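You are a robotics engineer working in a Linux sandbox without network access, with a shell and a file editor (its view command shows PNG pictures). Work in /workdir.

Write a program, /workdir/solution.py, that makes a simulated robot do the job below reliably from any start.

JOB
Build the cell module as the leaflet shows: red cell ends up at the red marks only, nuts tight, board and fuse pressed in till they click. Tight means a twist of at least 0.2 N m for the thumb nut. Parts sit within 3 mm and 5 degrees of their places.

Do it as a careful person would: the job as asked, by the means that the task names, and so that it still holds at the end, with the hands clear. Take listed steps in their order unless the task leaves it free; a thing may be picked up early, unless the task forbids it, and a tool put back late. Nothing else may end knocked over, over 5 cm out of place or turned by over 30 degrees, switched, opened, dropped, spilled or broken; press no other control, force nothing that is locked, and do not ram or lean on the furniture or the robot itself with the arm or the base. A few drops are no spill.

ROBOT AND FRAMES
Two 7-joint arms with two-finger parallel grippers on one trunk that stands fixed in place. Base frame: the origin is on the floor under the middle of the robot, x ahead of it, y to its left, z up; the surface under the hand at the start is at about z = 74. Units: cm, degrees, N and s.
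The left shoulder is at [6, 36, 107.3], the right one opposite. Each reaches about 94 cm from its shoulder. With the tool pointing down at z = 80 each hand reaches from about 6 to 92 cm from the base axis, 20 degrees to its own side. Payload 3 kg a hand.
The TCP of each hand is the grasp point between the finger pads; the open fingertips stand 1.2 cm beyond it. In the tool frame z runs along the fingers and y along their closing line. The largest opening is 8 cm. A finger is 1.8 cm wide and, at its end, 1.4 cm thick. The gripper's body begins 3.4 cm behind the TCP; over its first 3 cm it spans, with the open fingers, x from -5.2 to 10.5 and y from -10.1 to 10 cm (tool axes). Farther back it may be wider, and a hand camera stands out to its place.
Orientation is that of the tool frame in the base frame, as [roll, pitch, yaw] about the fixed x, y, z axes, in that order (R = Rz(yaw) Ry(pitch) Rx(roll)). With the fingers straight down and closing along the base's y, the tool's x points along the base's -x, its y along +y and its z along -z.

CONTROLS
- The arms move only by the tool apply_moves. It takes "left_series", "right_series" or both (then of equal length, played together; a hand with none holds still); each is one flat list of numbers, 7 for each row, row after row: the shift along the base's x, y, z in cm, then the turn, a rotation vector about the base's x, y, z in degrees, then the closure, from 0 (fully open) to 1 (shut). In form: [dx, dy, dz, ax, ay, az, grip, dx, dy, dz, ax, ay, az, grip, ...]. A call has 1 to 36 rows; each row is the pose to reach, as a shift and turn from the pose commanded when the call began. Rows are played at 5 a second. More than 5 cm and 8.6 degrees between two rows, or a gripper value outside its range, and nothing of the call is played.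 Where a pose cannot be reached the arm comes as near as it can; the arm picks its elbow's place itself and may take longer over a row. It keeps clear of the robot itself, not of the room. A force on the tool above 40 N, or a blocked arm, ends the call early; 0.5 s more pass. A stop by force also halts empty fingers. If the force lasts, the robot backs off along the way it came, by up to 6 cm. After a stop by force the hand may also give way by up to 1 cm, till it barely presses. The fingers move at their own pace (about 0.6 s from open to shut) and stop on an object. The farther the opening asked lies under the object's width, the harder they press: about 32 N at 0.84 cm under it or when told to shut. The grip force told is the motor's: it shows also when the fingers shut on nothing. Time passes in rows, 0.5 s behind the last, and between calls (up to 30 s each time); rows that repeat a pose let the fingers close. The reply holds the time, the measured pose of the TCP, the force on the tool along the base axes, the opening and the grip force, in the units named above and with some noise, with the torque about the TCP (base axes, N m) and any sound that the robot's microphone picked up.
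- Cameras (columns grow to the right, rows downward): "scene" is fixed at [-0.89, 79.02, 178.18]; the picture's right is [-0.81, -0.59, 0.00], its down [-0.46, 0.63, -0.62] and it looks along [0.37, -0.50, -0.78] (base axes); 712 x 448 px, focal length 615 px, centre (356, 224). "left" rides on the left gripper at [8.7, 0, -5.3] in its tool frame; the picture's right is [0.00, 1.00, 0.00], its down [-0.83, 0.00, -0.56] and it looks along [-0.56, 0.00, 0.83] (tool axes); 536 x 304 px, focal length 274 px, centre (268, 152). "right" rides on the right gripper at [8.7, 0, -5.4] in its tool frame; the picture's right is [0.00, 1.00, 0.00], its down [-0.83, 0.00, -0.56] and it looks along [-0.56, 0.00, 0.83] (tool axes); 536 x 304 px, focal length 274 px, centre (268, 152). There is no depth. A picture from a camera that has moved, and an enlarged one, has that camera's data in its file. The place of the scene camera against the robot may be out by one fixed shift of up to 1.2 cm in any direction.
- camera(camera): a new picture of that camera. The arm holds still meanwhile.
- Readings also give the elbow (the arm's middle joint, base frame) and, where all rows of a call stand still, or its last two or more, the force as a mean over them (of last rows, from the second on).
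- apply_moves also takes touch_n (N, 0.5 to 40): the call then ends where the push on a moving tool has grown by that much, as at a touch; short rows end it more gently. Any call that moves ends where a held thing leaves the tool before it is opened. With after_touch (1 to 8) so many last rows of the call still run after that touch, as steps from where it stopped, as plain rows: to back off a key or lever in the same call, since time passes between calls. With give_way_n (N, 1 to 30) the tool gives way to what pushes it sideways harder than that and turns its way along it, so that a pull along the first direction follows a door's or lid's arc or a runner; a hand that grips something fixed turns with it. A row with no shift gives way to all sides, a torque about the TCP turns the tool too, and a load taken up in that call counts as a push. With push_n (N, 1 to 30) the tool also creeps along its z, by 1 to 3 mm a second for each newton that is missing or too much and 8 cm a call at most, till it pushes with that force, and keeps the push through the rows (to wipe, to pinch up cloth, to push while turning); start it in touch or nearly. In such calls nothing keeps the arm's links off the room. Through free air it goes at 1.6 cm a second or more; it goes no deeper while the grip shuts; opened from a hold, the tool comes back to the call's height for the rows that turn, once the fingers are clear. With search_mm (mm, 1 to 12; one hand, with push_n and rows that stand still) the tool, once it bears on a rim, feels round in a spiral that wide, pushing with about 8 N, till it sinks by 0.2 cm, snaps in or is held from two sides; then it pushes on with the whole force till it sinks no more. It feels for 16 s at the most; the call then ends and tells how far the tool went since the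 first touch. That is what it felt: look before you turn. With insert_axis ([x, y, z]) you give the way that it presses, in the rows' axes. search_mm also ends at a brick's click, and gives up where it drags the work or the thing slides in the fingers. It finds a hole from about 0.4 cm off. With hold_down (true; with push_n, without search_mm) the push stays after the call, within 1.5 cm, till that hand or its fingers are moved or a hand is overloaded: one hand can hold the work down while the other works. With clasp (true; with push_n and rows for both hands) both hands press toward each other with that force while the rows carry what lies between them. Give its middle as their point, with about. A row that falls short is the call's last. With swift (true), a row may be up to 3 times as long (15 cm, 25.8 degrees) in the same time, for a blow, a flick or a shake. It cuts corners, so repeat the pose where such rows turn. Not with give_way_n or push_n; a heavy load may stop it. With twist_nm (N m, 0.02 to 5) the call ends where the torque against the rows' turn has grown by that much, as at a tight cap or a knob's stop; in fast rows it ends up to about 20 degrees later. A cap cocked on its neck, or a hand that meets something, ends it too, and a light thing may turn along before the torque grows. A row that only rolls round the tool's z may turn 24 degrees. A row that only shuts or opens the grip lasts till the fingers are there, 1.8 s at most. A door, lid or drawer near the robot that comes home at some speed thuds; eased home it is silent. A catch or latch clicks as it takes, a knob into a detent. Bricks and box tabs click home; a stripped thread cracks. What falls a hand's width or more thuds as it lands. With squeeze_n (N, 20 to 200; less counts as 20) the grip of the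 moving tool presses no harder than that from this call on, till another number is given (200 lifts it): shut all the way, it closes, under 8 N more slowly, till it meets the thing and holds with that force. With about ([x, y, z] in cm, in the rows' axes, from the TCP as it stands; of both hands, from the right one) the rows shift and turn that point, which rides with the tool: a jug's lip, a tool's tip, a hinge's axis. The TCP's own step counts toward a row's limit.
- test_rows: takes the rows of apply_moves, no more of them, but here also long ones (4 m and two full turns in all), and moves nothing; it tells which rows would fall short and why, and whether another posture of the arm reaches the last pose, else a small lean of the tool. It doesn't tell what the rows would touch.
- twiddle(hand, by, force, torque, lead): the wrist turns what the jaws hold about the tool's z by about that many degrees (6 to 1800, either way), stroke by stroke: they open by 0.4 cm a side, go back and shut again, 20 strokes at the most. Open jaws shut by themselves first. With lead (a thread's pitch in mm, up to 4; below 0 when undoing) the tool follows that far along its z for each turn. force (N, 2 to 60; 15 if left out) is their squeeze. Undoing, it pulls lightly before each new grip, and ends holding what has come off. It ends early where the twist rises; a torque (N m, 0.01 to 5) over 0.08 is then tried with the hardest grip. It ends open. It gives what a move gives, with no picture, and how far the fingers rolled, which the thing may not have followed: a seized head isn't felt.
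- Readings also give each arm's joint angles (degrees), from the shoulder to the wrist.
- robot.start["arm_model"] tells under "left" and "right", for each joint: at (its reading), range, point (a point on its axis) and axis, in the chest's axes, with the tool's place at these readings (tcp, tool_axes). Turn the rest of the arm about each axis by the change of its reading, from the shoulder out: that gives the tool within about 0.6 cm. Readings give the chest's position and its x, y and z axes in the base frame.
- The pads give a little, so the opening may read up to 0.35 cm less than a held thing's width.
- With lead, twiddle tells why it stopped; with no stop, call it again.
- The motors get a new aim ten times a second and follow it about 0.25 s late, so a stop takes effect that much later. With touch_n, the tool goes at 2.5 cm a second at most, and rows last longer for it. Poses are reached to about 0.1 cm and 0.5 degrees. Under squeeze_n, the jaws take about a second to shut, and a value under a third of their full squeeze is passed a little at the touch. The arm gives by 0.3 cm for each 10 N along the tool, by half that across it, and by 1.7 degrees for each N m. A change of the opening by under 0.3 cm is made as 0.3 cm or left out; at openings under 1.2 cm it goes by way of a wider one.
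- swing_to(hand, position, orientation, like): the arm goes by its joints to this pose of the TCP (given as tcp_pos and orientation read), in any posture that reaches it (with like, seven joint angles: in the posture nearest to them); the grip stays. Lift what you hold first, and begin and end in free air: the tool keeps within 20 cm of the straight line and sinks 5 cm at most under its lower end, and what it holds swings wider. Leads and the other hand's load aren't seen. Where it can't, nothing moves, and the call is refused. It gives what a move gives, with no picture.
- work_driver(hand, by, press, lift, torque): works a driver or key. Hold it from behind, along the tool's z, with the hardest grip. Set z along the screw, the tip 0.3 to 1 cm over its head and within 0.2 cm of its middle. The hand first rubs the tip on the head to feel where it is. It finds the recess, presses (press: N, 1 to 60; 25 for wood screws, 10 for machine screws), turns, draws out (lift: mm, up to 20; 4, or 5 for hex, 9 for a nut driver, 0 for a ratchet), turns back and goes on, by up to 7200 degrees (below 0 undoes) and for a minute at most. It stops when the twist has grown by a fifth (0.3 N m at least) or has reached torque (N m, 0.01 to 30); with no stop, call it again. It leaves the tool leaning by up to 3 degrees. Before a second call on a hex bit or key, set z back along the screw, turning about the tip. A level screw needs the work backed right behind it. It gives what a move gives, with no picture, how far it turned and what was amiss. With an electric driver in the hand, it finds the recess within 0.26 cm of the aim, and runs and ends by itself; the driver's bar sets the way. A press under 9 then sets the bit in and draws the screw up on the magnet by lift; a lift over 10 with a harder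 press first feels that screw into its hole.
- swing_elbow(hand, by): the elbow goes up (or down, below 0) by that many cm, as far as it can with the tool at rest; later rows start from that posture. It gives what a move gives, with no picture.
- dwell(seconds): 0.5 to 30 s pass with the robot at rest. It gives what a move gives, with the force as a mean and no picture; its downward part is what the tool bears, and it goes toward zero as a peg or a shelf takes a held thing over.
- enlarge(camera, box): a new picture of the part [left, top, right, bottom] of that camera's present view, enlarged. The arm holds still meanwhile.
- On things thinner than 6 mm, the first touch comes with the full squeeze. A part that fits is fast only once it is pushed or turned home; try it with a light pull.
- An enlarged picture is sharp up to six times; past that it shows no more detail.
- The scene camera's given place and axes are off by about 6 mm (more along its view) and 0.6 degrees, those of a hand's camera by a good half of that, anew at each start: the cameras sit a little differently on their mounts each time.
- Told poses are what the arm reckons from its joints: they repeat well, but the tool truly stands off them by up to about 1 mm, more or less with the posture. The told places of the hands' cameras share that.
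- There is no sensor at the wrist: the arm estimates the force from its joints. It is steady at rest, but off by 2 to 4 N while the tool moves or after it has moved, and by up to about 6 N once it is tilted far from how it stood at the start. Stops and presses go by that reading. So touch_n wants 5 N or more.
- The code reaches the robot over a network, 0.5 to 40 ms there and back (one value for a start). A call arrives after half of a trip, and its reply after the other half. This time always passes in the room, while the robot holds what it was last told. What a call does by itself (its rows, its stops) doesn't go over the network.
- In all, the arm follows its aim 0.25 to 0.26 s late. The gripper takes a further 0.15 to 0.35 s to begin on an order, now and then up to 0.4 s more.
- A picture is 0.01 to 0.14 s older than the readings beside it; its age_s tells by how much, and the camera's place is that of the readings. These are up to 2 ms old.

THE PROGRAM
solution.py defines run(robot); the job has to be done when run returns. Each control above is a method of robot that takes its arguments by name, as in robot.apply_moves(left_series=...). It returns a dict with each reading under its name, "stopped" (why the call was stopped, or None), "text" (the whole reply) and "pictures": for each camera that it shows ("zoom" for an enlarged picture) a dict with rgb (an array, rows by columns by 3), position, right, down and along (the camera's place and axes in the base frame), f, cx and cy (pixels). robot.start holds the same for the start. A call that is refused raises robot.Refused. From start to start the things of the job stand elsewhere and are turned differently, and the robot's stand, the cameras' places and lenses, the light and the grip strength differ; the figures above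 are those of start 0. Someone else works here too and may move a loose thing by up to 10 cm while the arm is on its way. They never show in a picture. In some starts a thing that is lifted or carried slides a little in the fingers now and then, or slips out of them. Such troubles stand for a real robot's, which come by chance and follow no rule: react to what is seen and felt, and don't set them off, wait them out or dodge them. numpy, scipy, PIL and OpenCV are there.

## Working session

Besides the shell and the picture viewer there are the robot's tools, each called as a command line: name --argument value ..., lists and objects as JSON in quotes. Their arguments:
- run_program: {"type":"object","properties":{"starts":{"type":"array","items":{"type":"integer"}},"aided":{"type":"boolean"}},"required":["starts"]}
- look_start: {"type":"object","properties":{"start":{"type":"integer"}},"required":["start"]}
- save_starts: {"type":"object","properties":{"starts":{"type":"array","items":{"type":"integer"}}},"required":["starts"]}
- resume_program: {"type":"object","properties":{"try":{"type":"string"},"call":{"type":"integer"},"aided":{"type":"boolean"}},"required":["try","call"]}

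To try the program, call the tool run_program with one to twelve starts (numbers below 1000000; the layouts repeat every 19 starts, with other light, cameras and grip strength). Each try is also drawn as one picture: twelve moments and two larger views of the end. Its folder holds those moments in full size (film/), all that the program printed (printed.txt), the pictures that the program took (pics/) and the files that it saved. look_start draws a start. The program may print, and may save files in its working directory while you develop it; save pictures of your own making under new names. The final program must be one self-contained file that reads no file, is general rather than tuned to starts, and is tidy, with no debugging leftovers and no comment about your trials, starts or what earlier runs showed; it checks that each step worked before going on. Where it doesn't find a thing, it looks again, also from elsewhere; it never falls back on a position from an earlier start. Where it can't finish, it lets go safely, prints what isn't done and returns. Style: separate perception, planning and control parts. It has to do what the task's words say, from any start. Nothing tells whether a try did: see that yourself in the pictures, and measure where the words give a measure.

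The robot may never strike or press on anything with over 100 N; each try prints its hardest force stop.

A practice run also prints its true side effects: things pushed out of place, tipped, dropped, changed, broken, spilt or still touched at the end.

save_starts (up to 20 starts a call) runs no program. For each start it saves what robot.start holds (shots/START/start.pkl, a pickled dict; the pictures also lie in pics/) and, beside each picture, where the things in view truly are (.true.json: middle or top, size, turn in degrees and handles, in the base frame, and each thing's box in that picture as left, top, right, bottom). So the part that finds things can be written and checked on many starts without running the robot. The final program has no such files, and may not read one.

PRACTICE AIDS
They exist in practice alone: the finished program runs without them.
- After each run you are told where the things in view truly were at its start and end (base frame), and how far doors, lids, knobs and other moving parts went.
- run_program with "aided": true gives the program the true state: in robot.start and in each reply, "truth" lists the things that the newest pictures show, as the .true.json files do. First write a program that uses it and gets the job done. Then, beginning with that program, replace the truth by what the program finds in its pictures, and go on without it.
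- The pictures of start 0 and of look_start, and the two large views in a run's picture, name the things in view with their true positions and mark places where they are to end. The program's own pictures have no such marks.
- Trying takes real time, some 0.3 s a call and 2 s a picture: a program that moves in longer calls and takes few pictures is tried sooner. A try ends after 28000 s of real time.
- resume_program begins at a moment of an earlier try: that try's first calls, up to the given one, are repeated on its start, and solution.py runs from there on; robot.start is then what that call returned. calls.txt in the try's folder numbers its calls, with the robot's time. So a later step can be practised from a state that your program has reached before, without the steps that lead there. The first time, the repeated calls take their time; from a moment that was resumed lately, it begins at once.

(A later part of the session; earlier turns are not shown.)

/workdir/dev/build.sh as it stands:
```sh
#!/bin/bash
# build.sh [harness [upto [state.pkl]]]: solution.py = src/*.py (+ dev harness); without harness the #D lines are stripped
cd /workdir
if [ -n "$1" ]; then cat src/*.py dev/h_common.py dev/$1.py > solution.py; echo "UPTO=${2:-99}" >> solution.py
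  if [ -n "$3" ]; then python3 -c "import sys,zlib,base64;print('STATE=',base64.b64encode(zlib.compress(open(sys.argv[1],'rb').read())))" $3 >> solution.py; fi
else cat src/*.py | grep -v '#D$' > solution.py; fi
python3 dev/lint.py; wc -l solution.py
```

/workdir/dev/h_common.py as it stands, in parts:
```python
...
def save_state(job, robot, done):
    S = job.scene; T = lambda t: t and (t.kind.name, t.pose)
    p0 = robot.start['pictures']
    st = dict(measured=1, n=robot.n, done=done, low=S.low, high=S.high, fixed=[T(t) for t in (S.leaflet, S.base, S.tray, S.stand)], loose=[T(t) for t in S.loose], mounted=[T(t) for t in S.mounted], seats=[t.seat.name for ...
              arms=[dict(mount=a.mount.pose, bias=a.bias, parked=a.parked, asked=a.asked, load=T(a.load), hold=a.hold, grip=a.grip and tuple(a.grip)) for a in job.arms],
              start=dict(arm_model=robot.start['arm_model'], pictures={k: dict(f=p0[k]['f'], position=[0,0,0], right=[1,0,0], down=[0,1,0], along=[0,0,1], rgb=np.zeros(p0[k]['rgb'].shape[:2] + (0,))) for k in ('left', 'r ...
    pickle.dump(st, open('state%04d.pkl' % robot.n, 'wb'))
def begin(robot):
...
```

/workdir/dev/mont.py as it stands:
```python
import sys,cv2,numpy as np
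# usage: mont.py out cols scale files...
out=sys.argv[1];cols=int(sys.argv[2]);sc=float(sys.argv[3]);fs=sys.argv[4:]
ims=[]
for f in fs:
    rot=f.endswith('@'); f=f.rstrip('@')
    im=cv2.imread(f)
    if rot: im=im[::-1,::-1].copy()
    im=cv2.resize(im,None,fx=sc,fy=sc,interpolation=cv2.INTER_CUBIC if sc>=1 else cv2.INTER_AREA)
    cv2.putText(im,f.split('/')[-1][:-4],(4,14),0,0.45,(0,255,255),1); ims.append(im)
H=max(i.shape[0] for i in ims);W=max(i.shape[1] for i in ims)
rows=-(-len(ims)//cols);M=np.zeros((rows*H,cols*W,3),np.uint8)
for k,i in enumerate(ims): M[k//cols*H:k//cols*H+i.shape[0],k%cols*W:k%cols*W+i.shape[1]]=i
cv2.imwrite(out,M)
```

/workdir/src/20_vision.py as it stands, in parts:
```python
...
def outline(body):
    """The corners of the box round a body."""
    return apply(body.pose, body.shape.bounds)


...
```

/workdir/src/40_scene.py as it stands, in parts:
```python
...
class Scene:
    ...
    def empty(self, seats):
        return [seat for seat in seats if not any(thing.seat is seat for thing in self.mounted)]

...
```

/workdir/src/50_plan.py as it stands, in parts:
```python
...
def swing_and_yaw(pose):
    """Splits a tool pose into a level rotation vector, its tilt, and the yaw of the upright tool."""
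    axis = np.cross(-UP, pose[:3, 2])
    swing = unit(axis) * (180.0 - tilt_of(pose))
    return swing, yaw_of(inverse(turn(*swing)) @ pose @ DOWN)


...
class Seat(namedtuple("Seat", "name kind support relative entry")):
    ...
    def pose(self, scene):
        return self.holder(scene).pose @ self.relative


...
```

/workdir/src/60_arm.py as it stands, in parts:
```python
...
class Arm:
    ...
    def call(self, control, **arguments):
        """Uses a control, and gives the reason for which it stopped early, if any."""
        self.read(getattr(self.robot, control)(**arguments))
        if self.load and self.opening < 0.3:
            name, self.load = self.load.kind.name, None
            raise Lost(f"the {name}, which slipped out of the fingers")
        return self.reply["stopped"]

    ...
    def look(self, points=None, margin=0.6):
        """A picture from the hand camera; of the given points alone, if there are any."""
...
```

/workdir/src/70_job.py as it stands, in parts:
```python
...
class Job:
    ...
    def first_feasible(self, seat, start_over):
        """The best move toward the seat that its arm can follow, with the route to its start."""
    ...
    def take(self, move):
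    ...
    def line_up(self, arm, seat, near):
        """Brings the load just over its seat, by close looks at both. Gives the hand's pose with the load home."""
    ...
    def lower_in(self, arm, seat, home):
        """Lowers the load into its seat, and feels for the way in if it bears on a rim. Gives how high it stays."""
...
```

View /workdir/v/a.png

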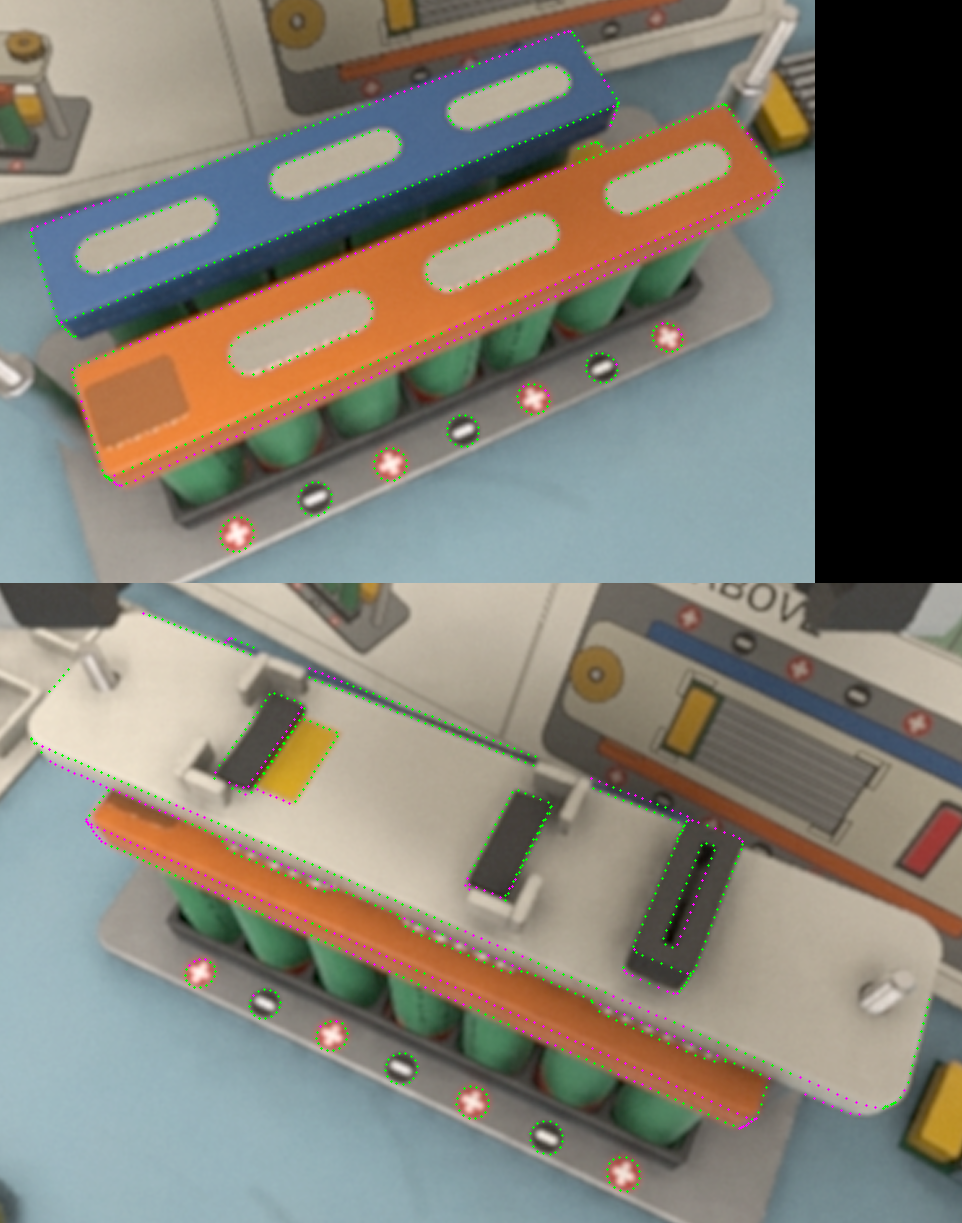

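```bash
cd /workdir; tail -2 runs/021_start9/calls.txt; ls runs/021_start9 | grep state; cat > dev/h3.py <<'E'
def run(robot):
    robot,job,done=begin(robot)
    seat=job.scene.empty(job.seats)[0]
    move=job.first_feasible(seat,False);arm=move.arm
    job.take(move);home=job.line_up(arm,seat,move.place);save_state(job,robot,0);print('call',robot.n)
    job.lower_in(arm,seat,home)
    arm.look(outline(arm.load),1.5)
    nut,arm.load=arm.load,None
    for k in range(4):
        arm.call('twiddle',hand=arm.side,by=1800,force=15,torque=0.3,lead=1.0)
        print(arm.reply['text'][:700]);print('height',arm.pose[:3,3]-home[:3,3],swing_and_yaw(arm.pose),swing_and_yaw(home),arm.opening)
        arm.look(outline(nut),1.5)
    print({k:v for k,v in arm.reply.items() if k not in('pictures','text','truth')})
E
dev/build.sh h3 16 runs/021_start9/state0529.pkl
```

```text
528 648.9 s apply_moves
529 648.9 s enlarge
state0437.pkl
state0468.pkl
state0499.pkl
state0529.pkl
1996 solution.py
```

resume_program --try "021_start9" --call 529 --aided true

```text
start 9: the program ran to its end; ended at 916 s after 33 calls; force stops 0; side effects: none; picture: runs/022_start9/film.png
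truly, at the start (base frame, cm): battery base middle [60.4, -12.4, 79.4], turned -82.0 degrees; battery cell middle [53.6, 27.3, 77.5], turned 33.0 degrees; battery cell middle [49.0, 10.9, 77.9], turned 142.0 degrees; battery cell middle [63.9, 12.3, 77.9], turned -171.0 degrees; battery cell middle [53.6, 15.3, 77.9], turned -124.0 degrees; battery cell middle [46.1, 31.9, 77.5], turned 157.0 degrees; battery cell middle [59.3, 7.8, 77.9], turned -30.0 degrees; battery cell middle [54.3, 7.3, 77.9], turned 17.0 degrees; battery cell middle [59.6, 31.1, 77.5], turned 133.0 degrees; battery cell middle [49.4, 6.9, 77.9], turned 111.0 degrees; battery cell middle [64.3, 8.3, 77.9], turned 158.0 degrees; battery cell middle [54.0, 11.3, 77.9], turned -155.0 degrees; battery cell middle [48.6, 14.8, 77.9], turned -108.0 degrees; battery cell middle [58.2, 19.8, 77.9], turned -61.0 degrees; long contact strip middle [42.2, -22.9, 74.7], turned 98.0 degrees; short contact strip middle [46.5, -41.0, 74.7], turned 131.0 degrees
truly, at the end (base frame, cm): battery base middle [60.4, -12.4, 79.4], turned -82.0 degrees; battery cell middle [57.4, -5.3, 78.2], turned -20.0 degrees; battery cell middle [58.4, -12.7, 78.2], turned 135.0 degrees; battery cell middle [59.5, -20.1, 78.2], turned 167.0 degrees; battery cell middle [59.1, -17.6, 78.2], turned -51.0 degrees; battery cell middle [58.1, -10.2, 78.2], turned 10.0 degrees; battery cell middle [61.7, -7.3, 78.2], turned -91.0 degrees; battery cell middle [61.3, -4.8, 78.2], turned 122.0 degrees; battery cell middle [57.7, -7.7, 78.2], turned -161.0 degrees; battery cell middle [58.8, -15.1, 78.2], turned -130.0 degrees; battery cell middle [63.0, -17.1, 78.2], turned -83.0 degrees; long contact strip middle [58.4,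 -12.7, 82.5], turned -82.0 degrees; short contact strip middle [62.1, -10.9, 82.4], turned 98.0 degrees; clamp bar middle [60.3, -12.3, 84.2], turned -82.0 degrees; thumb nut middle [46.4, 1.2, 74.7], turned -75.0 degrees; thumb nut middle [59.0, -2.3, 84.1], turned -44.0 degrees
: [179.8, -0.2, -179.9]
left_wrist_force: [-1.2, -0.5, -2.0]
left_mean force: [-1.29, -0.42, -1.86]
left_moment: [0.07, -0.23, 0.05]
left_grip_width: 2.55
left_finger_force: 0.1
left_joint angles: [117.9, 42.1, -142.5, 141.7, 24.6, 75.4, -39.0]
left_elbow: [2.8, 19.19, 135.1]
right_tcp_pos: [58.96, -2.22, 84.81]
right_orientation: [-179.6, 0.2, -159.2]
right_wrist_force: [-0.9, 0.5, 0.4]
right_mean force: [-1.01, 0.61, 0.32]
right_moment: [-0.06, -0.18, -0.03]
right_grip_width: 3.95
right_finger_force: 0.0
right_joint angles: [30.3, 31.1, 2.3, 109.9, -2.7, 39.1, 13.6]
right_elbow: [26.0, -23.92, 130.1]
chest position: [0.01, -
height [-0.01  0.06  0.09] (array([-0.3 , -0.33,  0.  ]), 20.799301864754813) (array([ 0.15, -0.97,  0.  ]), 52.73932896941706) 3.95
time_s: 916.5
left_tcp_pos: [42.02, 46.79, 111.99]
left_orientation: [179.8, -0.2, -179.9]
left_wrist_force: [-1.5, -1.1, -0.4]
left_mean force: [-1.4, -1.26, -0.45]
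left_moment: [0.18, -0.12, 0.07]
left_grip_width: 2.55
left_finger_force: 0.0
left_joint angles: [117.7, 42.2, -142.4, 141.7, 24.8, 75.5, -39.1]
left_elbow: [2.8, 19.1, 135.11]
right_tcp_pos: [58.96, -2.15, 84.82]
right_orientation: [-179.8, 0.1, 81.4]
right_wrist_force: [-0.4, 0.4, 2.0]
right_mean force: [-0.27, 0.18, 1.98]
right_moment: [-0.16, -0.09, 0.01]
right_grip_width: 3.88
right_finger_force: 0.0
right_joint angles: [54.5, 33.7, -23.1, 108.9, 19.3, 41.4, 118.8]
right_elbow: [22.49, -18.5, 129.39]
chest position: [0.01, 
height [-0.01  0.13  0.1 ] (array([-0.07,  0.21,  0.  ]), -98.60017453314673) (array([ 0.15, -0.97,  0.  ]), 52.73932896941706) 3.88
{'stopped': None, 'time_s': 916.5, 'left_tcp_pos': [42.02, 46.79, 111.99], 'left_orientation': [179.8, -0.2, -179.9], 'left_wrist_force': [-1.5, -1.1, -0.4], 'left_mean force': [-1.4, -1.26, -0.45], 'left_moment': [0.18, -0.12, 0.07], 'left_grip_width': 2.55, 'left_finger_force': 0.0, 'left_joint angles': [117.7, 42.2, -142.4, 141.7, 24.8, 75.5, -39.1], 'left_elbow': [2.8, 19.1, 135.11], 'right_tcp_pos': [58.96, -2.15, 84.82], 'right_orientation': [-179.8, 0.1, 81.4], 'right_wrist_force': [-0.4, 0.4, 2.0], 'right_mean force': [-0.27, 0.18, 1.98], 'right_moment': [-0.16, -0.09, 0.01], 'right_grip_width': 3.88, 'right_finger_force': 0.0, 'right_joint angles': [54.5, 33.7, -23.1, 108.9, 19.3, 41.4, 118.8], 'right_elbow': [22.49, -18.5, 129.39], 'chest position': [0.01, -0.0, 107.3], 'chest axes': [[1.0, 0.0, 0.0], [0.0, 1.0, 0.0], [0.0, 0.0, 1.0]], 'fingers rolled': 1020.0, 'strokes': 7}
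```

```bash
cd /workdir; grep -v "^left_\|^right_\|^chest" runs/022_start9/printed.txt | cut -c1-330|head -30; tail -12 runs/022_start9/calls.txt; ls runs/022_start9/pics; python3 dev/mont.py a 3 1 $(ls runs/022_start9/pics/*zoom.png | tail -9 | sed 's/$/@/')
```

```text
  [1]  look nut 1 strange 0.0 share 0.73 [-0.12  0.05  0.02] [45.43 -4.9  74.02] 0
  gripped right 2.48 [0.  0.  1.4] (None, 2.6, 60, 0.0, 0.0, 0.0, 0.0, 0.0) [-0.03 -0.05 -0.07]
  [2]  place clamp bar 2 0.73 [ 0.06  0.02 -0.03 -0.    0.    0.12]
  [3]  hold 0.61 [ 0.   0.  -0.1] [ 0.   -0.3   0.01]
call 551
   call 553 apply_moves STOP stopped in row 4 (right hand): touch | sound None
  seat True 0.73 [-1.7, 1.4, 1.2] [-0.04  0.04]
time_s: 738.2
height [-0.06 -0.03  0.48] (array([ 0.03, -0.51,  0.  ]), -97.90043633519285) (array([ 0.15, -0.97,  0.  ]), 52.73932896941706) 3.88
time_s: 799.8
height [-0.02  0.02  0.23] (array([-0.14, -0.28,  0.  ]), -98.09973819994762) (array([ 0.15, -0.97,  0.  ]), 52.73932896941706) 3.88
   call 559 twiddle STOP it turns too hard, or the strokes slip, at about 0.24 N m | sound None
time_s: 847.9
height [-0.01  0.06  0.09] (array([-0.3 , -0.33,  0.  ]), 20.799301864754813) (array([ 0.15, -0.97,  0.  ]), 52.73932896941706) 3.95
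time_s: 916.5
height [-0.01  0.13  0.1 ] (array([-0.07,  0.21,  0.  ]), -98.60017453314673) (array([ 0.15, -0.97,  0.  ]), 52.73932896941706) 3.88
{'stopped': None, 'time_s': 916.5, 'left_tcp_pos': [42.02, 46.79, 111.99], 'left_orientation': [179.8, -0.2, -179.9], 'left_wrist_force': [-1.5, -1.1, -0.4], 'left_mean force': [-1.4, -1.26, -0.45], 'left_moment': [0.18, -0.12, 0.07], 'left_grip_width': 2.55, 'left_finger_force': 0.0, 'left_joint angles': [117.7, 42.2, -142.4, 1
551 671.3 s apply_moves
552 673.0 s apply_moves
553 674.4 s apply_moves
554 674.4 s enlarge
555 738.2 s twiddle
556 738.2 s enlarge
557 799.8 s twiddle
558 799.8 s enlarge
559 847.9 s twiddle
560 847.9 s enlarge
561 916.5 s twiddle
562 916.5 s enlarge
576_zoom.json
576_zoom.png
580_right.json
580_right.png
581_zoom.json
581_zoom.png
591_zoom.json
591_zoom.png
594_zoom.json
594_zoom.png
597_zoom.json
597_zoom.png
602_zoom.json
602_zoom.png
605_zoom.json
605_zoom.png
608_zoom.json
608_zoom.png
611_zoom.json
611_zoom.png
614_zoom.json
614_zoom.pngTraceback (most recent call last):
  File "/workdir/dev/mont.py", line 14, in <module>
    cv2.imwrite(out,M)
    ~~~~~~~~~~~^^^^^^^
cv2.error: OpenCV(4.12.0) /io/opencv/modules/imgcodecs/src/loadsave.cpp:1051: error: (-2:Unspecified error) could not find a writer for the specified extension in function 'imwrite_'
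```

View /workdir/v/a.png

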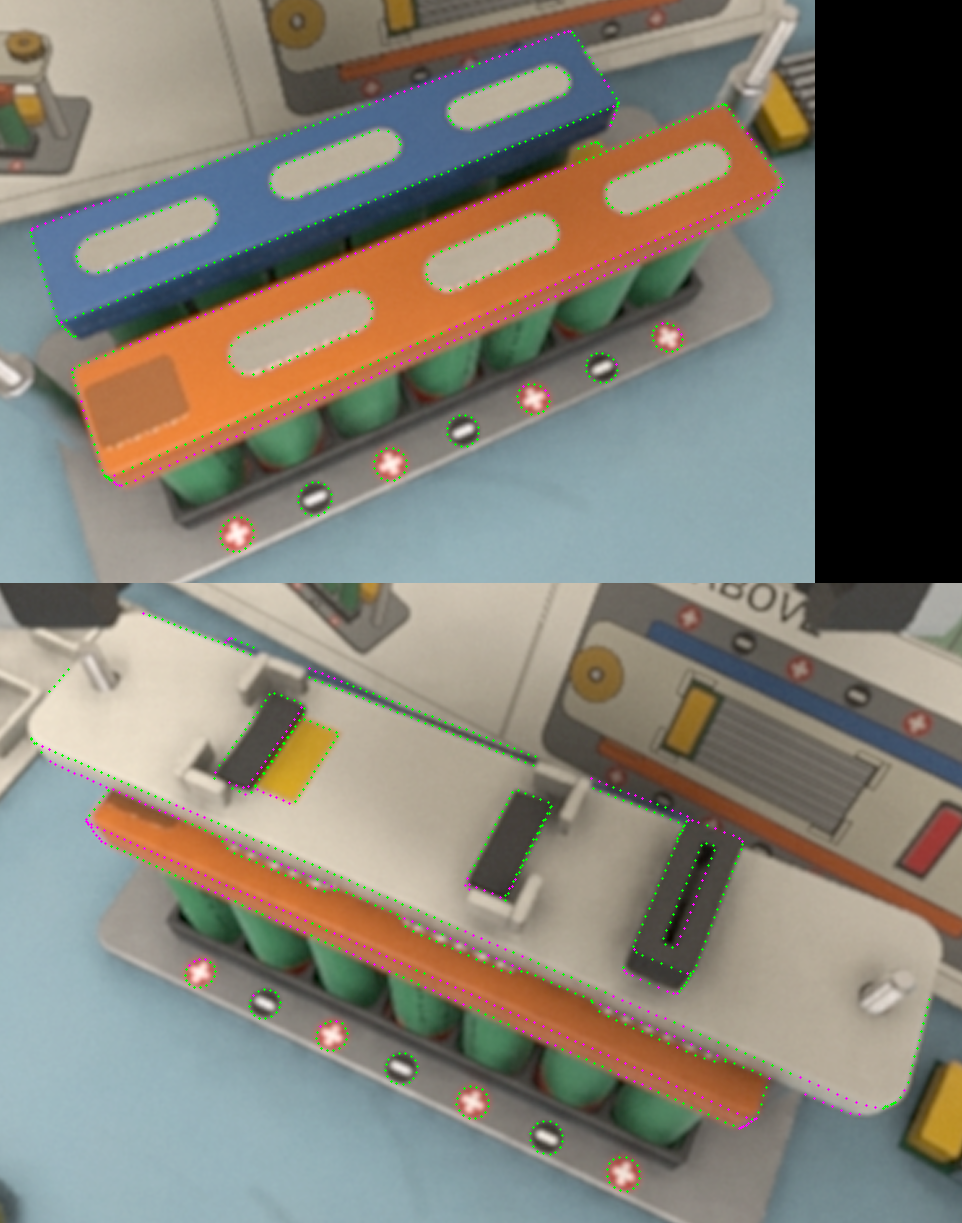

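```bash
cd /workdir; ls runs | tail -5; ls runs/022_start9 runs/022_start9/pics runs/022_start9/film; cat runs/022_start9/printed.txt | tail -40; wc -l src/*
```

```text
019_start4
020_start7
020_start9
021_start9
022_start9
runs/022_start9:
calls.txt
film
film.png
fit001.pkl
fit002.pkl
fit003.pkl
pics
printed.txt
solution.py
state0551.pkl

runs/022_start9/film:
00_526s.png
01_556s.png
02_590s.png
03_590s.png
04_621s.png
05_659s.png
06_738s.png
07_800s.png
08_848s.png
09_848s.png
10_916s.png
11_916s.png

runs/022_start9/pics:
576_zoom.json
576_zoom.png
580_right.json
580_right.png
581_zoom.json
581_zoom.png
591_zoom.json
591_zoom.png
594_zoom.json
594_zoom.png
597_zoom.json
597_zoom.png
602_zoom.json
602_zoom.png
605_zoom.json
605_zoom.png
608_zoom.json
608_zoom.png
611_zoom.json
611_zoom.png
614_zoom.json
614_zoom.png
left_wrist_force: [-1.2, -0.5, -2.0]
left_mean force: [-1.29, -0.42, -1.86]
left_moment: [0.07, -0.23, 0.05]
left_grip_width: 2.55
left_finger_force: 0.1
left_joint angles: [117.9, 42.1, -142.5, 141.7, 24.6, 75.4, -39.0]
left_elbow: [2.8, 19.19, 135.1]
right_tcp_pos: [58.96, -2.22, 84.81]
right_orientation: [-179.6, 0.2, -159.2]
right_wrist_force: [-0.9, 0.5, 0.4]
right_mean force: [-1.01, 0.61, 0.32]
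right_moment: [-0.06, -0.18, -0.03]
right_grip_width: 3.95
right_finger_force: 0.0
right_joint angles: [30.3, 31.1, 2.3, 109.9, -2.7, 39.1, 13.6]
right_elbow: [26.0, -23.92, 130.1]
chest position: [0.01, -
height [-0.01  0.06  0.09] (array([-0.3 , -0.33,  0.  ]), 20.799301864754813) (array([ 0.15, -0.97,  0.  ]), 52.73932896941706) 3.95
time_s: 916.5
left_tcp_pos: [42.02, 46.79, 111.99]
left_orientation: [179.8, -0.2, -179.9]
left_wrist_force: [-1.5, -1.1, -0.4]
left_mean force: [-1.4, -1.26, -0.45]
left_moment: [0.18, -0.12, 0.07]
left_grip_width: 2.55
left_finger_force: 0.0
left_joint angles: [117.7, 42.2, -142.4, 141.7, 24.8, 75.5, -39.1]
left_elbow: [2.8, 19.1, 135.11]
right_tcp_pos: [58.96, -2.15, 84.82]
right_orientation: [-179.8, 0.1, 81.4]
right_wrist_force: [-0.4, 0.4, 2.0]
right_mean force: [-0.27, 0.18, 1.98]
right_moment: [-0.16, -0.09, 0.01]
right_grip_width: 3.88
right_finger_force: 0.0
right_joint angles: [54.5, 33.7, -23.1, 108.9, 19.3, 41.4, 118.8]
right_elbow: [22.49, -18.5, 129.39]
chest position: [0.01, 
height [-0.01  0.13  0.1 ] (array([-0.07,  0.21,  0.  ]), -98.60017453314673) (array([ 0.15, -0.97,  0.  ]), 52.73932896941706) 3.88
{'stopped': None, 'time_s': 916.5, 'left_tcp_pos': [42.02, 46.79, 111.99], 'left_orientation': [179.8, -0.2, -179.9], 'left_wrist_force': [-1.5, -1.1, -0.4], 'left_mean force': [-1.4, -1.26, -0.45], 'left_moment': [0.18, -0.12, 0.07], 'left_grip_width': 2.55, 'left_finger_force': 0.0, 'left_joint angles': [117.7, 42.2, -142.4, 141.7, 24.8, 75.5, -39.1], 'left_elbow': [2.8, 19.1, 135.11], 'right_tcp_pos': [58.96, -2.15, 84.82], 'right_orientation': [-179.8, 0.1, 81.4], 'right_wrist_force': [-0.4, 0.4, 2.0], 'right_mean force': [-0.27, 0.18, 1.98], 'right_moment': [-0.16, -0.09, 0.01], 'right_grip_width': 3.88, 'right_finger_force':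 0.0, 'right_joint angles': [54.5, 33.7, -23.1, 108.9, 19.3, 41.4, 118.8], 'right_elbow': [22.49, -18.5, 129.39], 'chest position': [0.01, -0.0, 107.3], 'chest axes': [[1.0, 0.0, 0.0], [0.0, 1.0, 0.0], [0.0, 0.0, 1.0]], 'fingers rolled': 1020.0, 'strokes': 7}
   96 src/00_head.py
  134 src/10_shapes.py
  163 src/12_parts.py
  256 src/20_vision.py
  277 src/30_survey.py
  118 src/40_scene.py
  428 src/50_plan.py
  151 src/60_arm.py
  299 src/70_job.py
 1922 total
```

```bash
cd /workdir; cat src/00_head.py src/10_shapes.py src/12_parts.py
```

```text
"""Builds the battery cell module that the leaflet shows.

The file has five parts: geometry, part models, perception, planning and control, and the job.
Lengths are in cm, angles in degrees and forces in N. A pose is a 4 x 4 matrix in the base frame.
"""
import functools
import itertools
from collections import namedtuple

import cv2
import numpy as np
from scipy.linalg import block_diag
from scipy.ndimage import gaussian_filter, maximum_filter
from scipy.spatial import cKDTree
from scipy.spatial.transform import Rotation

# ======================================================================================
# Geometry
# ======================================================================================

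TABLE_Z = 74.0
UP = np.array([0.0, 0.0, 1.0])


def shift(x=0.0, y=0.0, z=0.0):
    pose = np.eye(4)
    pose[:3, 3] = x, y, z
    return pose


def turn(x=0.0, y=0.0, z=0.0):
    """The pose of a rotation vector."""
    pose = np.eye(4)
    pose[:3, :3] = Rotation.from_rotvec([x, y, z], degrees=True).as_matrix()
    return pose


def flat_pose(x, y, yaw, z=TABLE_Z):
    return shift(x, y, z) @ turn(z=yaw)


def inverse(pose):
    result = np.eye(4)
    result[:3, :3] = pose[:3, :3].T
    result[:3, 3] = -pose[:3, :3].T @ pose[:3, 3]
    return result


def apply(pose, points):
    return np.asarray(points, float) @ pose[:3, :3].T + pose[:3, 3]


def rotation_between(start, end):
    """The rotation vector, in base axes, that takes one pose's axes to another's."""
    return Rotation.from_matrix(end[:3, :3] @ start[:3, :3].T).as_rotvec(degrees=True)


def aligning(start, end):
    """The least turn that takes one direction to another."""
    axis = np.cross(unit(start), unit(end))
    return turn(*unit(axis) * np.degrees(np.arctan2(length(axis), unit(start) @ unit(end))))


def heading(vector):
    return float(np.degrees(np.arctan2(vector[1], vector[0])))


def yaw_of(pose):
    return heading(pose[:3, 0])


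def tilt_of(pose):
    return float(np.degrees(np.arccos(np.clip(pose[2, 2], -1, 1))))


def wrap(angle):
    return (angle + 180.0) % 360.0 - 180.0


def length(vector):
    return float(np.linalg.norm(vector))


def unit(vectors):
    return np.asarray(vectors) / np.maximum(np.linalg.norm(vectors, axis=-1, keepdims=True), 1e-9)


def raised(pose, height):
    return shift(z=height) @ pose


def tool_pose(point, yaw=0.0, lean=0.0):
    """A pose of the TCP. At yaw 0 the hand camera is on the robot's side of the fingers;
    a positive lean lifts the camera, so that it looks down more steeply."""
    return shift(*point) @ turn(z=yaw) @ turn(y=lean) @ turn(y=180)


# ======================================================================================
# Part models
# ======================================================================================

# Colour in even light, and how far its log brightness and its hue may stray.
PAINTS = {
    "table": ((102, 135, 162), 0.55, 0.11), "plate": ((95, 95, 100), 0.45, 0.11),
    "black": ((52, 53, 55), 0.45, 0.12), "wall": ((50, 51, 54), 0.45, 0.14), "hole": ((35, 36, 38), 0.50, 0.20),
    "red": ((172, 52, 52), 0.50, 0.32), "green": ((66, 130, 88), 0.50, 0.19), "pcb": ((35, 80, 52), 0.50, 0.20),
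    "silver": ((175, 173, 171), 0.55, 0.14), "steel": ((125, 130, 136), 0.70, 0.14), "fins": ((89, 90, 93), 0.45, 0.11),
    "yellow": ((198, 150, 40), 0.50, 0.32), "brass": ((168, 124, 36), 0.60, 0.32),
    "orange": ((205, 105, 56), 0.40, 0.20), "copper": ((200, 118, 72), 0.50, 0.22), "blue": ((56, 94, 160), 0.40, 0.15),
    "white": ((192, 189, 185), 0.30, 0.10), "tray": ((130, 128, 126), 0.40, 0.10), "rim": ((140, 139, 137), 0.50, 0.10),
    "paper": ((205, 200, 194), 0.45, 0.12), "unknown": ((100, 100, 100), 9.0, 9.0),
}
PAINT_INDEX = {name: index for index, name in enumerate(PAINTS)}
PAINT_RGB = np.array([paint[0] for paint in PAINTS.values()], float)
PAINT_SPREAD = np.array([(brightness, hue, hue) for _, brightness, hue in PAINTS.values()], np.float32)
VAGUE = np.isin(list(PAINTS), ["wall", "steel", "rim", "unknown"])  # only strong hues show an edge beside these
FILM = 0.004

Prism = namedtuple("Prism", "outline low high paint pose sharp", defaults=[True])


def box(x0, x1, y0, y1, low, high, paint, corner=0.0, pose=None):
    """A block; its upright edges may be rounded."""
    corners = [(x1, y1), (x0, y1), (x0, y0), (x1, y0)]
    outline = corners
    if corner:
        outline = []
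        for quarter, (x, y) in enumerate(corners):
            angles = np.radians(90 * quarter + np.linspace(0, 90, 4))
            middle = np.array([x, y]) - corner * np.sign([np.cos(angles[1]), np.sin(angles[1])])
            outline += list(middle + corner * np.column_stack([np.cos(angles), np.sin(angles)]))
    return Prism(np.array(outline, float), low, high, paint, np.eye(4) if pose is None else pose)


def disc(x, y, radius, low, high, paint):
    sides = 24 if radius > 0.8 else 16
    angles = np.arange(sides) * 2 * np.pi / sides
    radius = radius * 3 / (1 + 2 * np.cos(np.pi / sides))
    return Prism(np.column_stack([x + radius * np.cos(angles), y + radius * np.sin(angles)]), low, high, paint, np.eye(4))


def blunt(*prisms):
    """Prisms that hide what lies behind them, but whose own edges are too faint to fit to."""
    return [prism._replace(sharp=False) for prism in prisms]


def strung(start, end, spacing):
    count = max(1, round(length(end - start) / spacing))
    return start + (end - start) * (np.arange(count)[:, None] + 0.5) / count


class Shape:
    """A rigid union of convex prisms, with points sampled along its edges."""

    def __init__(self, prisms, spacing=0.25):
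        self.prisms = prisms
        self.paint = np.array([PAINT_INDEX[prism.paint] for prism in prisms])
        self.solid = np.array([prism.high - prism.low > 0.05 for prism in prisms])
        most = max(len(prism.outline) for prism in prisms) + 2
        self.normals = np.zeros((len(prisms), most, 3))
        self.offsets = np.full((len(prisms), most), 1e6)
        corners, edges, wire = [], [], []
        for index, prism in enumerate(prisms):
            count = len(prism.outline)
            low, high = (apply(prism.pose, np.column_stack([prism.outline, np.full(count, z)]))
                         for z in (prism.low, prism.high))
            up = prism.pose[:3, 2]
            sides = unit(np.cross(np.roll(low, -1, 0) - low, up))
            self.normals[index, :count + 2] = np.vstack([sides, up, -up])
            self.offsets[index, :count + 2] = np.append((sides * low).sum(1), [up @ high[0], -up @ low[0]])
            corners.append(np.vstack([low, high]))
            own = [(high[i - 1], high[i], up, sides[i - 1], False) for i in range(count)]
            if self.solid[index]:
                own += [(low[i - 1], low[i], -up, sides[i - 1], False) for i in range(count)]
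                own += [(low[i], high[i], sides[i - 1], sides[i], True) for i in range(count)]
                wire += [corners[-1]] + [strung(start, end, 0.7) for start, end, *_ in own]
            if prism.sharp and not VAGUE[self.paint[index]]:
                edges += own
        self.wire = np.vstack(wire)
        self.low, self.high = self.wire.min(0), self.wire.max(0)
        self.bounds = np.array(list(itertools.product(*zip(self.low, self.high))))
        self.radius = np.linalg.norm(self.wire, axis=1).max()
        self.centres = np.array([(c.min(0) + c.max(0)) / 2 for c in corners])
        self.radii = np.array([np.linalg.norm(c - m, axis=1).max() for c, m in zip(corners, self.centres)])
        self.edges = edges
        samples = [(point, unit(end - start), *faces) for start, end, *faces in edges
                   for point in strung(start, end, spacing)]
        if samples:
            self.points, self.tangents, self.face_a, self.face_b, self.upright = map(np.array, zip(*samples))

    def cast(self, origin, rays):
        """For unit rays from one origin: distance to the first hit, its paint and its normal."""
        depth, paint, normal = np.full(len(rays), np.inf), np.zeros(len(rays), int), np.zeros((len(rays), 3))
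        towards = self.centres - origin
        along = rays @ towards.T
        ray, prism = np.nonzero((towards ** 2).sum(1) - along ** 2 < self.radii ** 2)
        if not len(ray):
            return depth, paint, normal
        slope = np.einsum("pkj,pj->pk", self.normals[prism], rays[ray])
        reach = (self.offsets - self.normals @ origin)[prism] / np.where(np.abs(slope) < 1e-9, 1e-9, slope)
        entries = np.where(slope <= -1e-9, reach, -np.inf)
        enter, leave = entries.max(1), np.where(slope > -1e-9, reach, np.inf).min(1)
        hits = np.nonzero((enter < leave) & (enter > 0))[0]
        hits = hits[np.argsort(-enter[hits])]
        depth[ray[hits]] = enter[hits]
        paint[ray[hits]] = self.paint[prism[hits]]
        normal[ray[hits]] = self.normals[prism[hits], entries[hits].argmax(1)]
        return depth, paint, normal

    def skin(self):
        """Some hundred points spread evenly over the outside, with their paints and normals."""
        random, found = np.random.default_rng(0), []
        middle, size = (self.low + self.high) / 2, length(self.high - self.low) / 2
        for eye in middle + 20 * size * unit(random.normal(size=(100, 3))):
            rays = unit(middle + random.uniform(-size, size, (100, 3)) - eye)
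            depth, paint, normal = self.cast(eye, rays)
            hit = np.isfinite(depth)
            found.append((eye + depth[hit, None] * rays[hit], paint[hit], normal[hit]))
        points, paints, normals = (np.concatenate(column) for column in zip(*found))
        chosen = random.permutation(len(points))[:240]
        return points[chosen], paints[chosen], normals[chosen]

    def clearance(self, points, most):
        """A lower bound of the nearest point's distance from the shape, up to most; negative inside it."""
        points = points[((points > self.low - most) & (points < self.high + most)).all(1)]
        near = np.linalg.norm(points[:, None] - self.centres, axis=2) < self.radii + most
        point, prism = np.nonzero(near & self.solid)
        heights = np.einsum("pkj,pj->pk", self.normals[prism], points[point]) - self.offsets[prism]
        return heights.max(1).min(initial=most)


PITCH, ROW_Y, POCKET_FLOOR, POCKET_RIM = 2.48, 1.955, 0.6, 2.0
STUD_X, SHOULDER_Z, STUD_TOP = 10.22, 8.6, 10.8
CELL_LENGTH, CELL_RADIUS, CELL_FOOT = 7.0, 1.05, 0.73
STRIP_HEIGHT, STRIP_SKIRT, STRIP_WIDTH = 1.4, 0.4, 2.7
BAR_HEIGHT, BAR_WIDTH, BOARD_X, PAD_TOP, HOLDER_X, HOLDER_TOP = 0.8, 4.8, -2.0, 1.08, 5.62, 2.05
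NUT_HEIGHT, NUT_RADIUS = 1.2, 1.3
FUSE_WIDTH, FUSE_HEIGHT, FUSE_THICKNESS, BLADE_LENGTH = 2.9, 2.0, 0.9, 1.2
TRAY_FLOOR, STAND_TOP = 0.4, 1.56

Pocket = namedtuple("Pocket", "x y red_up")
POCKETS = [Pocket((place - 3) * PITCH, y, place % 2 == 0)
           for y, count in ((-ROW_Y, 7), (ROW_Y, 6)) for place in range(count)]


def base_prisms():
    """x runs toward the end with the yellow key, and the key is on the short row's side."""
    prisms = [*blunt(box(-11.6, 11.6, -4.58, 4.58, 0.0, POCKET_FLOOR, "plate", corner=1.0)),
              box(6.48, 8.52, 0.94, 2.98, POCKET_FLOOR, 2.04, "yellow", corner=0.12)]
    inner, outer = 1.14, 1.36
    for x, y, red_up in POCKETS:
        prisms += [disc(x, y, 0.65, CELL_FOOT - FILM, CELL_FOOT, "plate"),
                   disc(x, np.sign(y) * 3.95, 0.5, 0.68, 0.68 + FILM, "red" if red_up else "black"),
                   box(x + inner, x + outer, y - inner, y + inner, POCKET_FLOOR, POCKET_RIM, "wall")]
        prisms += blunt(disc(x, y, 1.03, 0.68, 0.68 + FILM, "red" if red_up else "wall"))
    for y, last in ((-ROW_Y, 3 * PITCH), (ROW_Y, 2 * PITCH)):
        first = -3 * PITCH
        prisms += [box(first - outer, last + outer, y - outer, y - inner, POCKET_FLOOR, POCKET_RIM, "wall"),
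                   box(first - outer, last + outer, y + inner, y + outer, POCKET_FLOOR, POCKET_RIM, "wall"),
                   box(first - outer, first - inner, y - inner, y + inner, POCKET_FLOOR, POCKET_RIM, "wall")]
    for x in (-STUD_X, STUD_X):
        prisms += [disc(x, 0, 0.53, POCKET_FLOOR, SHOULDER_Z, "steel"), disc(x, 0, 0.32, SHOULDER_Z, STUD_TOP, "steel")]
    return prisms


def cell_prisms():
    """The origin is the cell's middle, and z points to its red end."""
    return [disc(0, 0, CELL_RADIUS, -3.46, 2.29, "green"), disc(0, 0, CELL_RADIUS, 2.29, 3.43, "red"),
            disc(0, 0, 0.81, -3.5, -3.44, "silver"), *blunt(disc(0, 0, 0.5, 3.43, 3.5, "silver"))]


def strip_prisms(half, first_link, paint):
    prisms = [box(-half, half, -STRIP_WIDTH / 2, STRIP_WIDTH / 2, STRIP_SKIRT, STRIP_HEIGHT - 0.04, paint, corner=0.1),
              *blunt(box(0.05 - half, half - 0.05, -1.3, 1.3, 0.0, STRIP_SKIRT, paint))]
    for x in first_link + 2 * PITCH * np.arange(3):
        prisms.append(box(x - 1.76, x + 1.76, -0.52, 0.52, STRIP_HEIGHT - 0.04, STRIP_HEIGHT, "silver", corner=0.51))
    return prisms


def long_strip_prisms():
    """x points away from the end with the copper square."""
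    square = box(-8.3, -6.6, -0.85, 0.85, STRIP_HEIGHT - 0.04, STRIP_HEIGHT, "copper")
    return strip_prisms(8.8, -1.5 * PITCH, "orange") + blunt(square)


def bar_prisms():
    """x points to the end with the fuse holder."""
    top = BAR_HEIGHT
    prisms = [box(-11.3, 11.3, -BAR_WIDTH / 2, BAR_WIDTH / 2, 0.0, top, "white", corner=0.78),
              box(-5.9, -4.95, -1.4, 1.4, top, PAD_TOP, "black"), box(0.92, 1.9, -1.4, 1.4, top, PAD_TOP, "black"),
              box(-4.95, -3.83, -1.17, 1.17, top, top + FILM, "yellow"),
              box(HOLDER_X - 0.67, HOLDER_X + 0.67, -1.78, 1.78, top, HOLDER_TOP, "black", corner=0.15),
              box(HOLDER_X - 0.157, HOLDER_X + 0.157, -1.34, 1.34, HOLDER_TOP, HOLDER_TOP + FILM, "hole")]
    prisms += [disc(x, 0, 0.35, top, top + FILM, "hole") for x in (-STUD_X, STUD_X)]
    for along, across in itertools.product((-1, 1), repeat=2):
        for (x0, x1), (y0, y1) in (((4.26, 4.56), (0.8, 2.05)), ((3.2, 4.26), (1.75, 2.05))):
            prisms += blunt(box(*sorted(BOARD_X + along * np.array([x0, x1])), *sorted([across * y0, across * y1]),
                                top, 1.68, "white"))
    return prisms


def board_prisms():
    """x points away from the yellow connector."""
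    return [box(-4.2, 4.2, -1.65, 1.65, 0.0, 0.16, "pcb"), box(-3.98, -2.86, -1.49, 1.49, 0.16, 1.08, "yellow", corner=0.08),
            box(-2.57, 4.1, -1.57, 1.57, 0.16, 1.3, "fins")]


def fuse_prisms():
    """The origin is where the blades leave the body; they point along -z."""
    return [box(-1.43, 1.43, -0.44, 0.44, 0.03, FUSE_HEIGHT - 0.03, "red", corner=0.1),
            box(0.46, 1.24, -0.04, 0.04, -BLADE_LENGTH, 0.03, "silver"),
            box(-1.24, -0.46, -0.04, 0.04, -BLADE_LENGTH, 0.03, "silver")]


def stand_prisms():
    """The slot for the fuse runs along x."""
    return [box(-2.49, 2.49, -1.97, 1.97, 0.0, 0.35, "black"),
            box(-1.97, 1.97, 0.21, 0.88, 0.35, STAND_TOP, "black"), box(-1.97, 1.97, -0.88, -0.21, 0.35, STAND_TOP, "black")]


def nut_prisms():
    return [disc(0, 0, NUT_RADIUS - 0.02, 0.0, NUT_HEIGHT, "brass"), disc(0, 0, 0.33, NUT_HEIGHT, NUT_HEIGHT + FILM, "hole")]


def tray_prisms():
    prisms = [box(-9.74, 9.74, -8.23, 8.23, 0.0, TRAY_FLOOR, "tray", corner=0.6)]
    for x, y in itertools.product(np.arange(-7.5, 8, 5), np.arange(-6, 7, 4)):
        prisms += [box(x + a, x + b, y + c, y + d, TRAY_FLOOR, 1.5, "rim") for a, b, c, d in
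                   ((-1.45, 1.45, -1.45, -1.15), (-1.45, 1.45, 1.15, 1.45), (-1.45, -1.15, -1.15, 1.15), (1.15, 1.45, -1.15, 1.15))]
    return prisms


def leaflet_prisms():
    """The origin is the middle of its foot. It leans back toward x, and the space under it counts as filled."""
    return [box(0.0, 0.3, -21.1, 21.1, 0.15, 31.5, "paper", pose=turn(y=29.5)),
            Prism(np.array([(0.3, 0.0), (16.0, 0.0), (16.0, 27.4)]), -21.0, 21.0, "unknown", turn(x=90))]


class Kind:
    """A sort of thing: its shape, how many there are, and the turns in which it can rest.

    symmetry is the smallest turn about its own z that leaves it the same; 0 stands for any turn.
    """

    def __init__(self, name, prisms, count=1, symmetry=360, rests=(np.eye(4),), spacing=0.2):
        self.name, self.count, self.symmetry = name, count, symmetry
        self.shape = Shape(prisms, spacing)
        self.rests = [raised(rest, -apply(rest, self.shape.wire)[:, 2].min()) for rest in rests]


LEAFLET = Kind("leaflet", leaflet_prisms(), spacing=0.5)
BASE = Kind("base", base_prisms(), spacing=0.25)
TRAY = Kind("tray", tray_prisms(), symmetry=180, spacing=0.4)
BAR = Kind("clamp bar", bar_prisms())
LONG_STRIP = Kind("long strip", long_strip_prisms())
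SHORT_STRIP = Kind("short strip", strip_prisms(7.55, -2 * PITCH, "blue"), symmetry=180)
CELL = Kind("cell", cell_prisms(), count=len(POCKETS), symmetry=0, rests=[np.eye(4), turn(x=180), turn(y=90)])
BOARD = Kind("board", board_prisms(), spacing=0.15)
STAND = Kind("fuse stand", stand_prisms(), symmetry=180, spacing=0.12)
FUSE = Kind("fuse", fuse_prisms(), symmetry=180, rests=[turn(x=90)], spacing=0.1)
NUT = Kind("nut", nut_prisms(), count=2, symmetry=0, spacing=0.12)
PARTS = (BAR, LONG_STRIP, SHORT_STRIP, CELL, BOARD, FUSE, NUT)


def finger_prisms(opening, margin=0.0):
    """The two fingers in the tool frame: each a pad, and a root that flares outward behind it."""
    tip, thick, half = 1.2 + margin, 1.4 + margin, 0.9 + margin
    pad = np.array([(0.0, tip), (0.0, -0.5), (thick, -0.5), (thick, tip)])
    root = np.array([(0.0, -0.5), (0.0, -3.4), (thick + 1.2, -3.4), (thick + 1.2, -2.2), (thick, -0.5)])
    return [Prism(outline, -half, half, "unknown", turn(z=side) @ shift(x=opening / 2 - margin / 2) @ turn(x=90))
            for side in (90, -90) for outline in (pad, root)]


def pad_prisms():
    """The black pads of the wide open fingers and their white backs, as the hand's own camera sees them."""
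    root = np.array([(4.96, -0.39), (5.86, -3.4), (6.6, -3.4), (6.6, -2.2), (5.4, -0.39)])
    prisms = []
    for side in (1, -1):
        inner, pad, back = (box(-1.08, 0.88, *sorted((side * y0, side * y1)), -0.39, 1.03, paint)
                            for y0, y1, paint in ((3.9, 4.4, "black"), (4.4, 4.96, "black"), (4.96, 5.4, "white")))
        prisms += [pad, *blunt(inner, back, Prism(root, -0.9, 0.88, "white", turn(z=90 * side) @ turn(x=90)))]
    return prisms


def hand_prisms(opening, margin):
    """The fingers, and with a margin the palm, its box, the camera on its stalk and the wrist."""
    blocks = [(-2.2, 2.2, 10.1, -8.0, -3.4, 1.2), (-3.2, 3.2, 9.6, -10.5, -6.4, 2.5), (-5.2, -2.2, 1.8, -10.0, -4.55, 0.0),
              (2.2, 7.5, 1.2, -8.5, -5.8, 0.0), (-6.0, 6.0, 6.0, -28.0, -10.5, 5.0)]
    camera = np.array([(9.55, -4.7), (7.5, -6.0), (7.5, -7.8), (10.5, -7.8), (10.5, -6.2)]) + margin * np.array([0.5, 1.0])
    return finger_prisms(opening) + [Prism(camera, -2.2 - margin, 2.2 + margin, "unknown", turn(x=90))] + [
        box(x0 - margin, x1 + margin, -half - margin, half + margin, low - margin, high + margin, "unknown", corner)
        for x0, x1, half, low, high, corner in blocks]
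```

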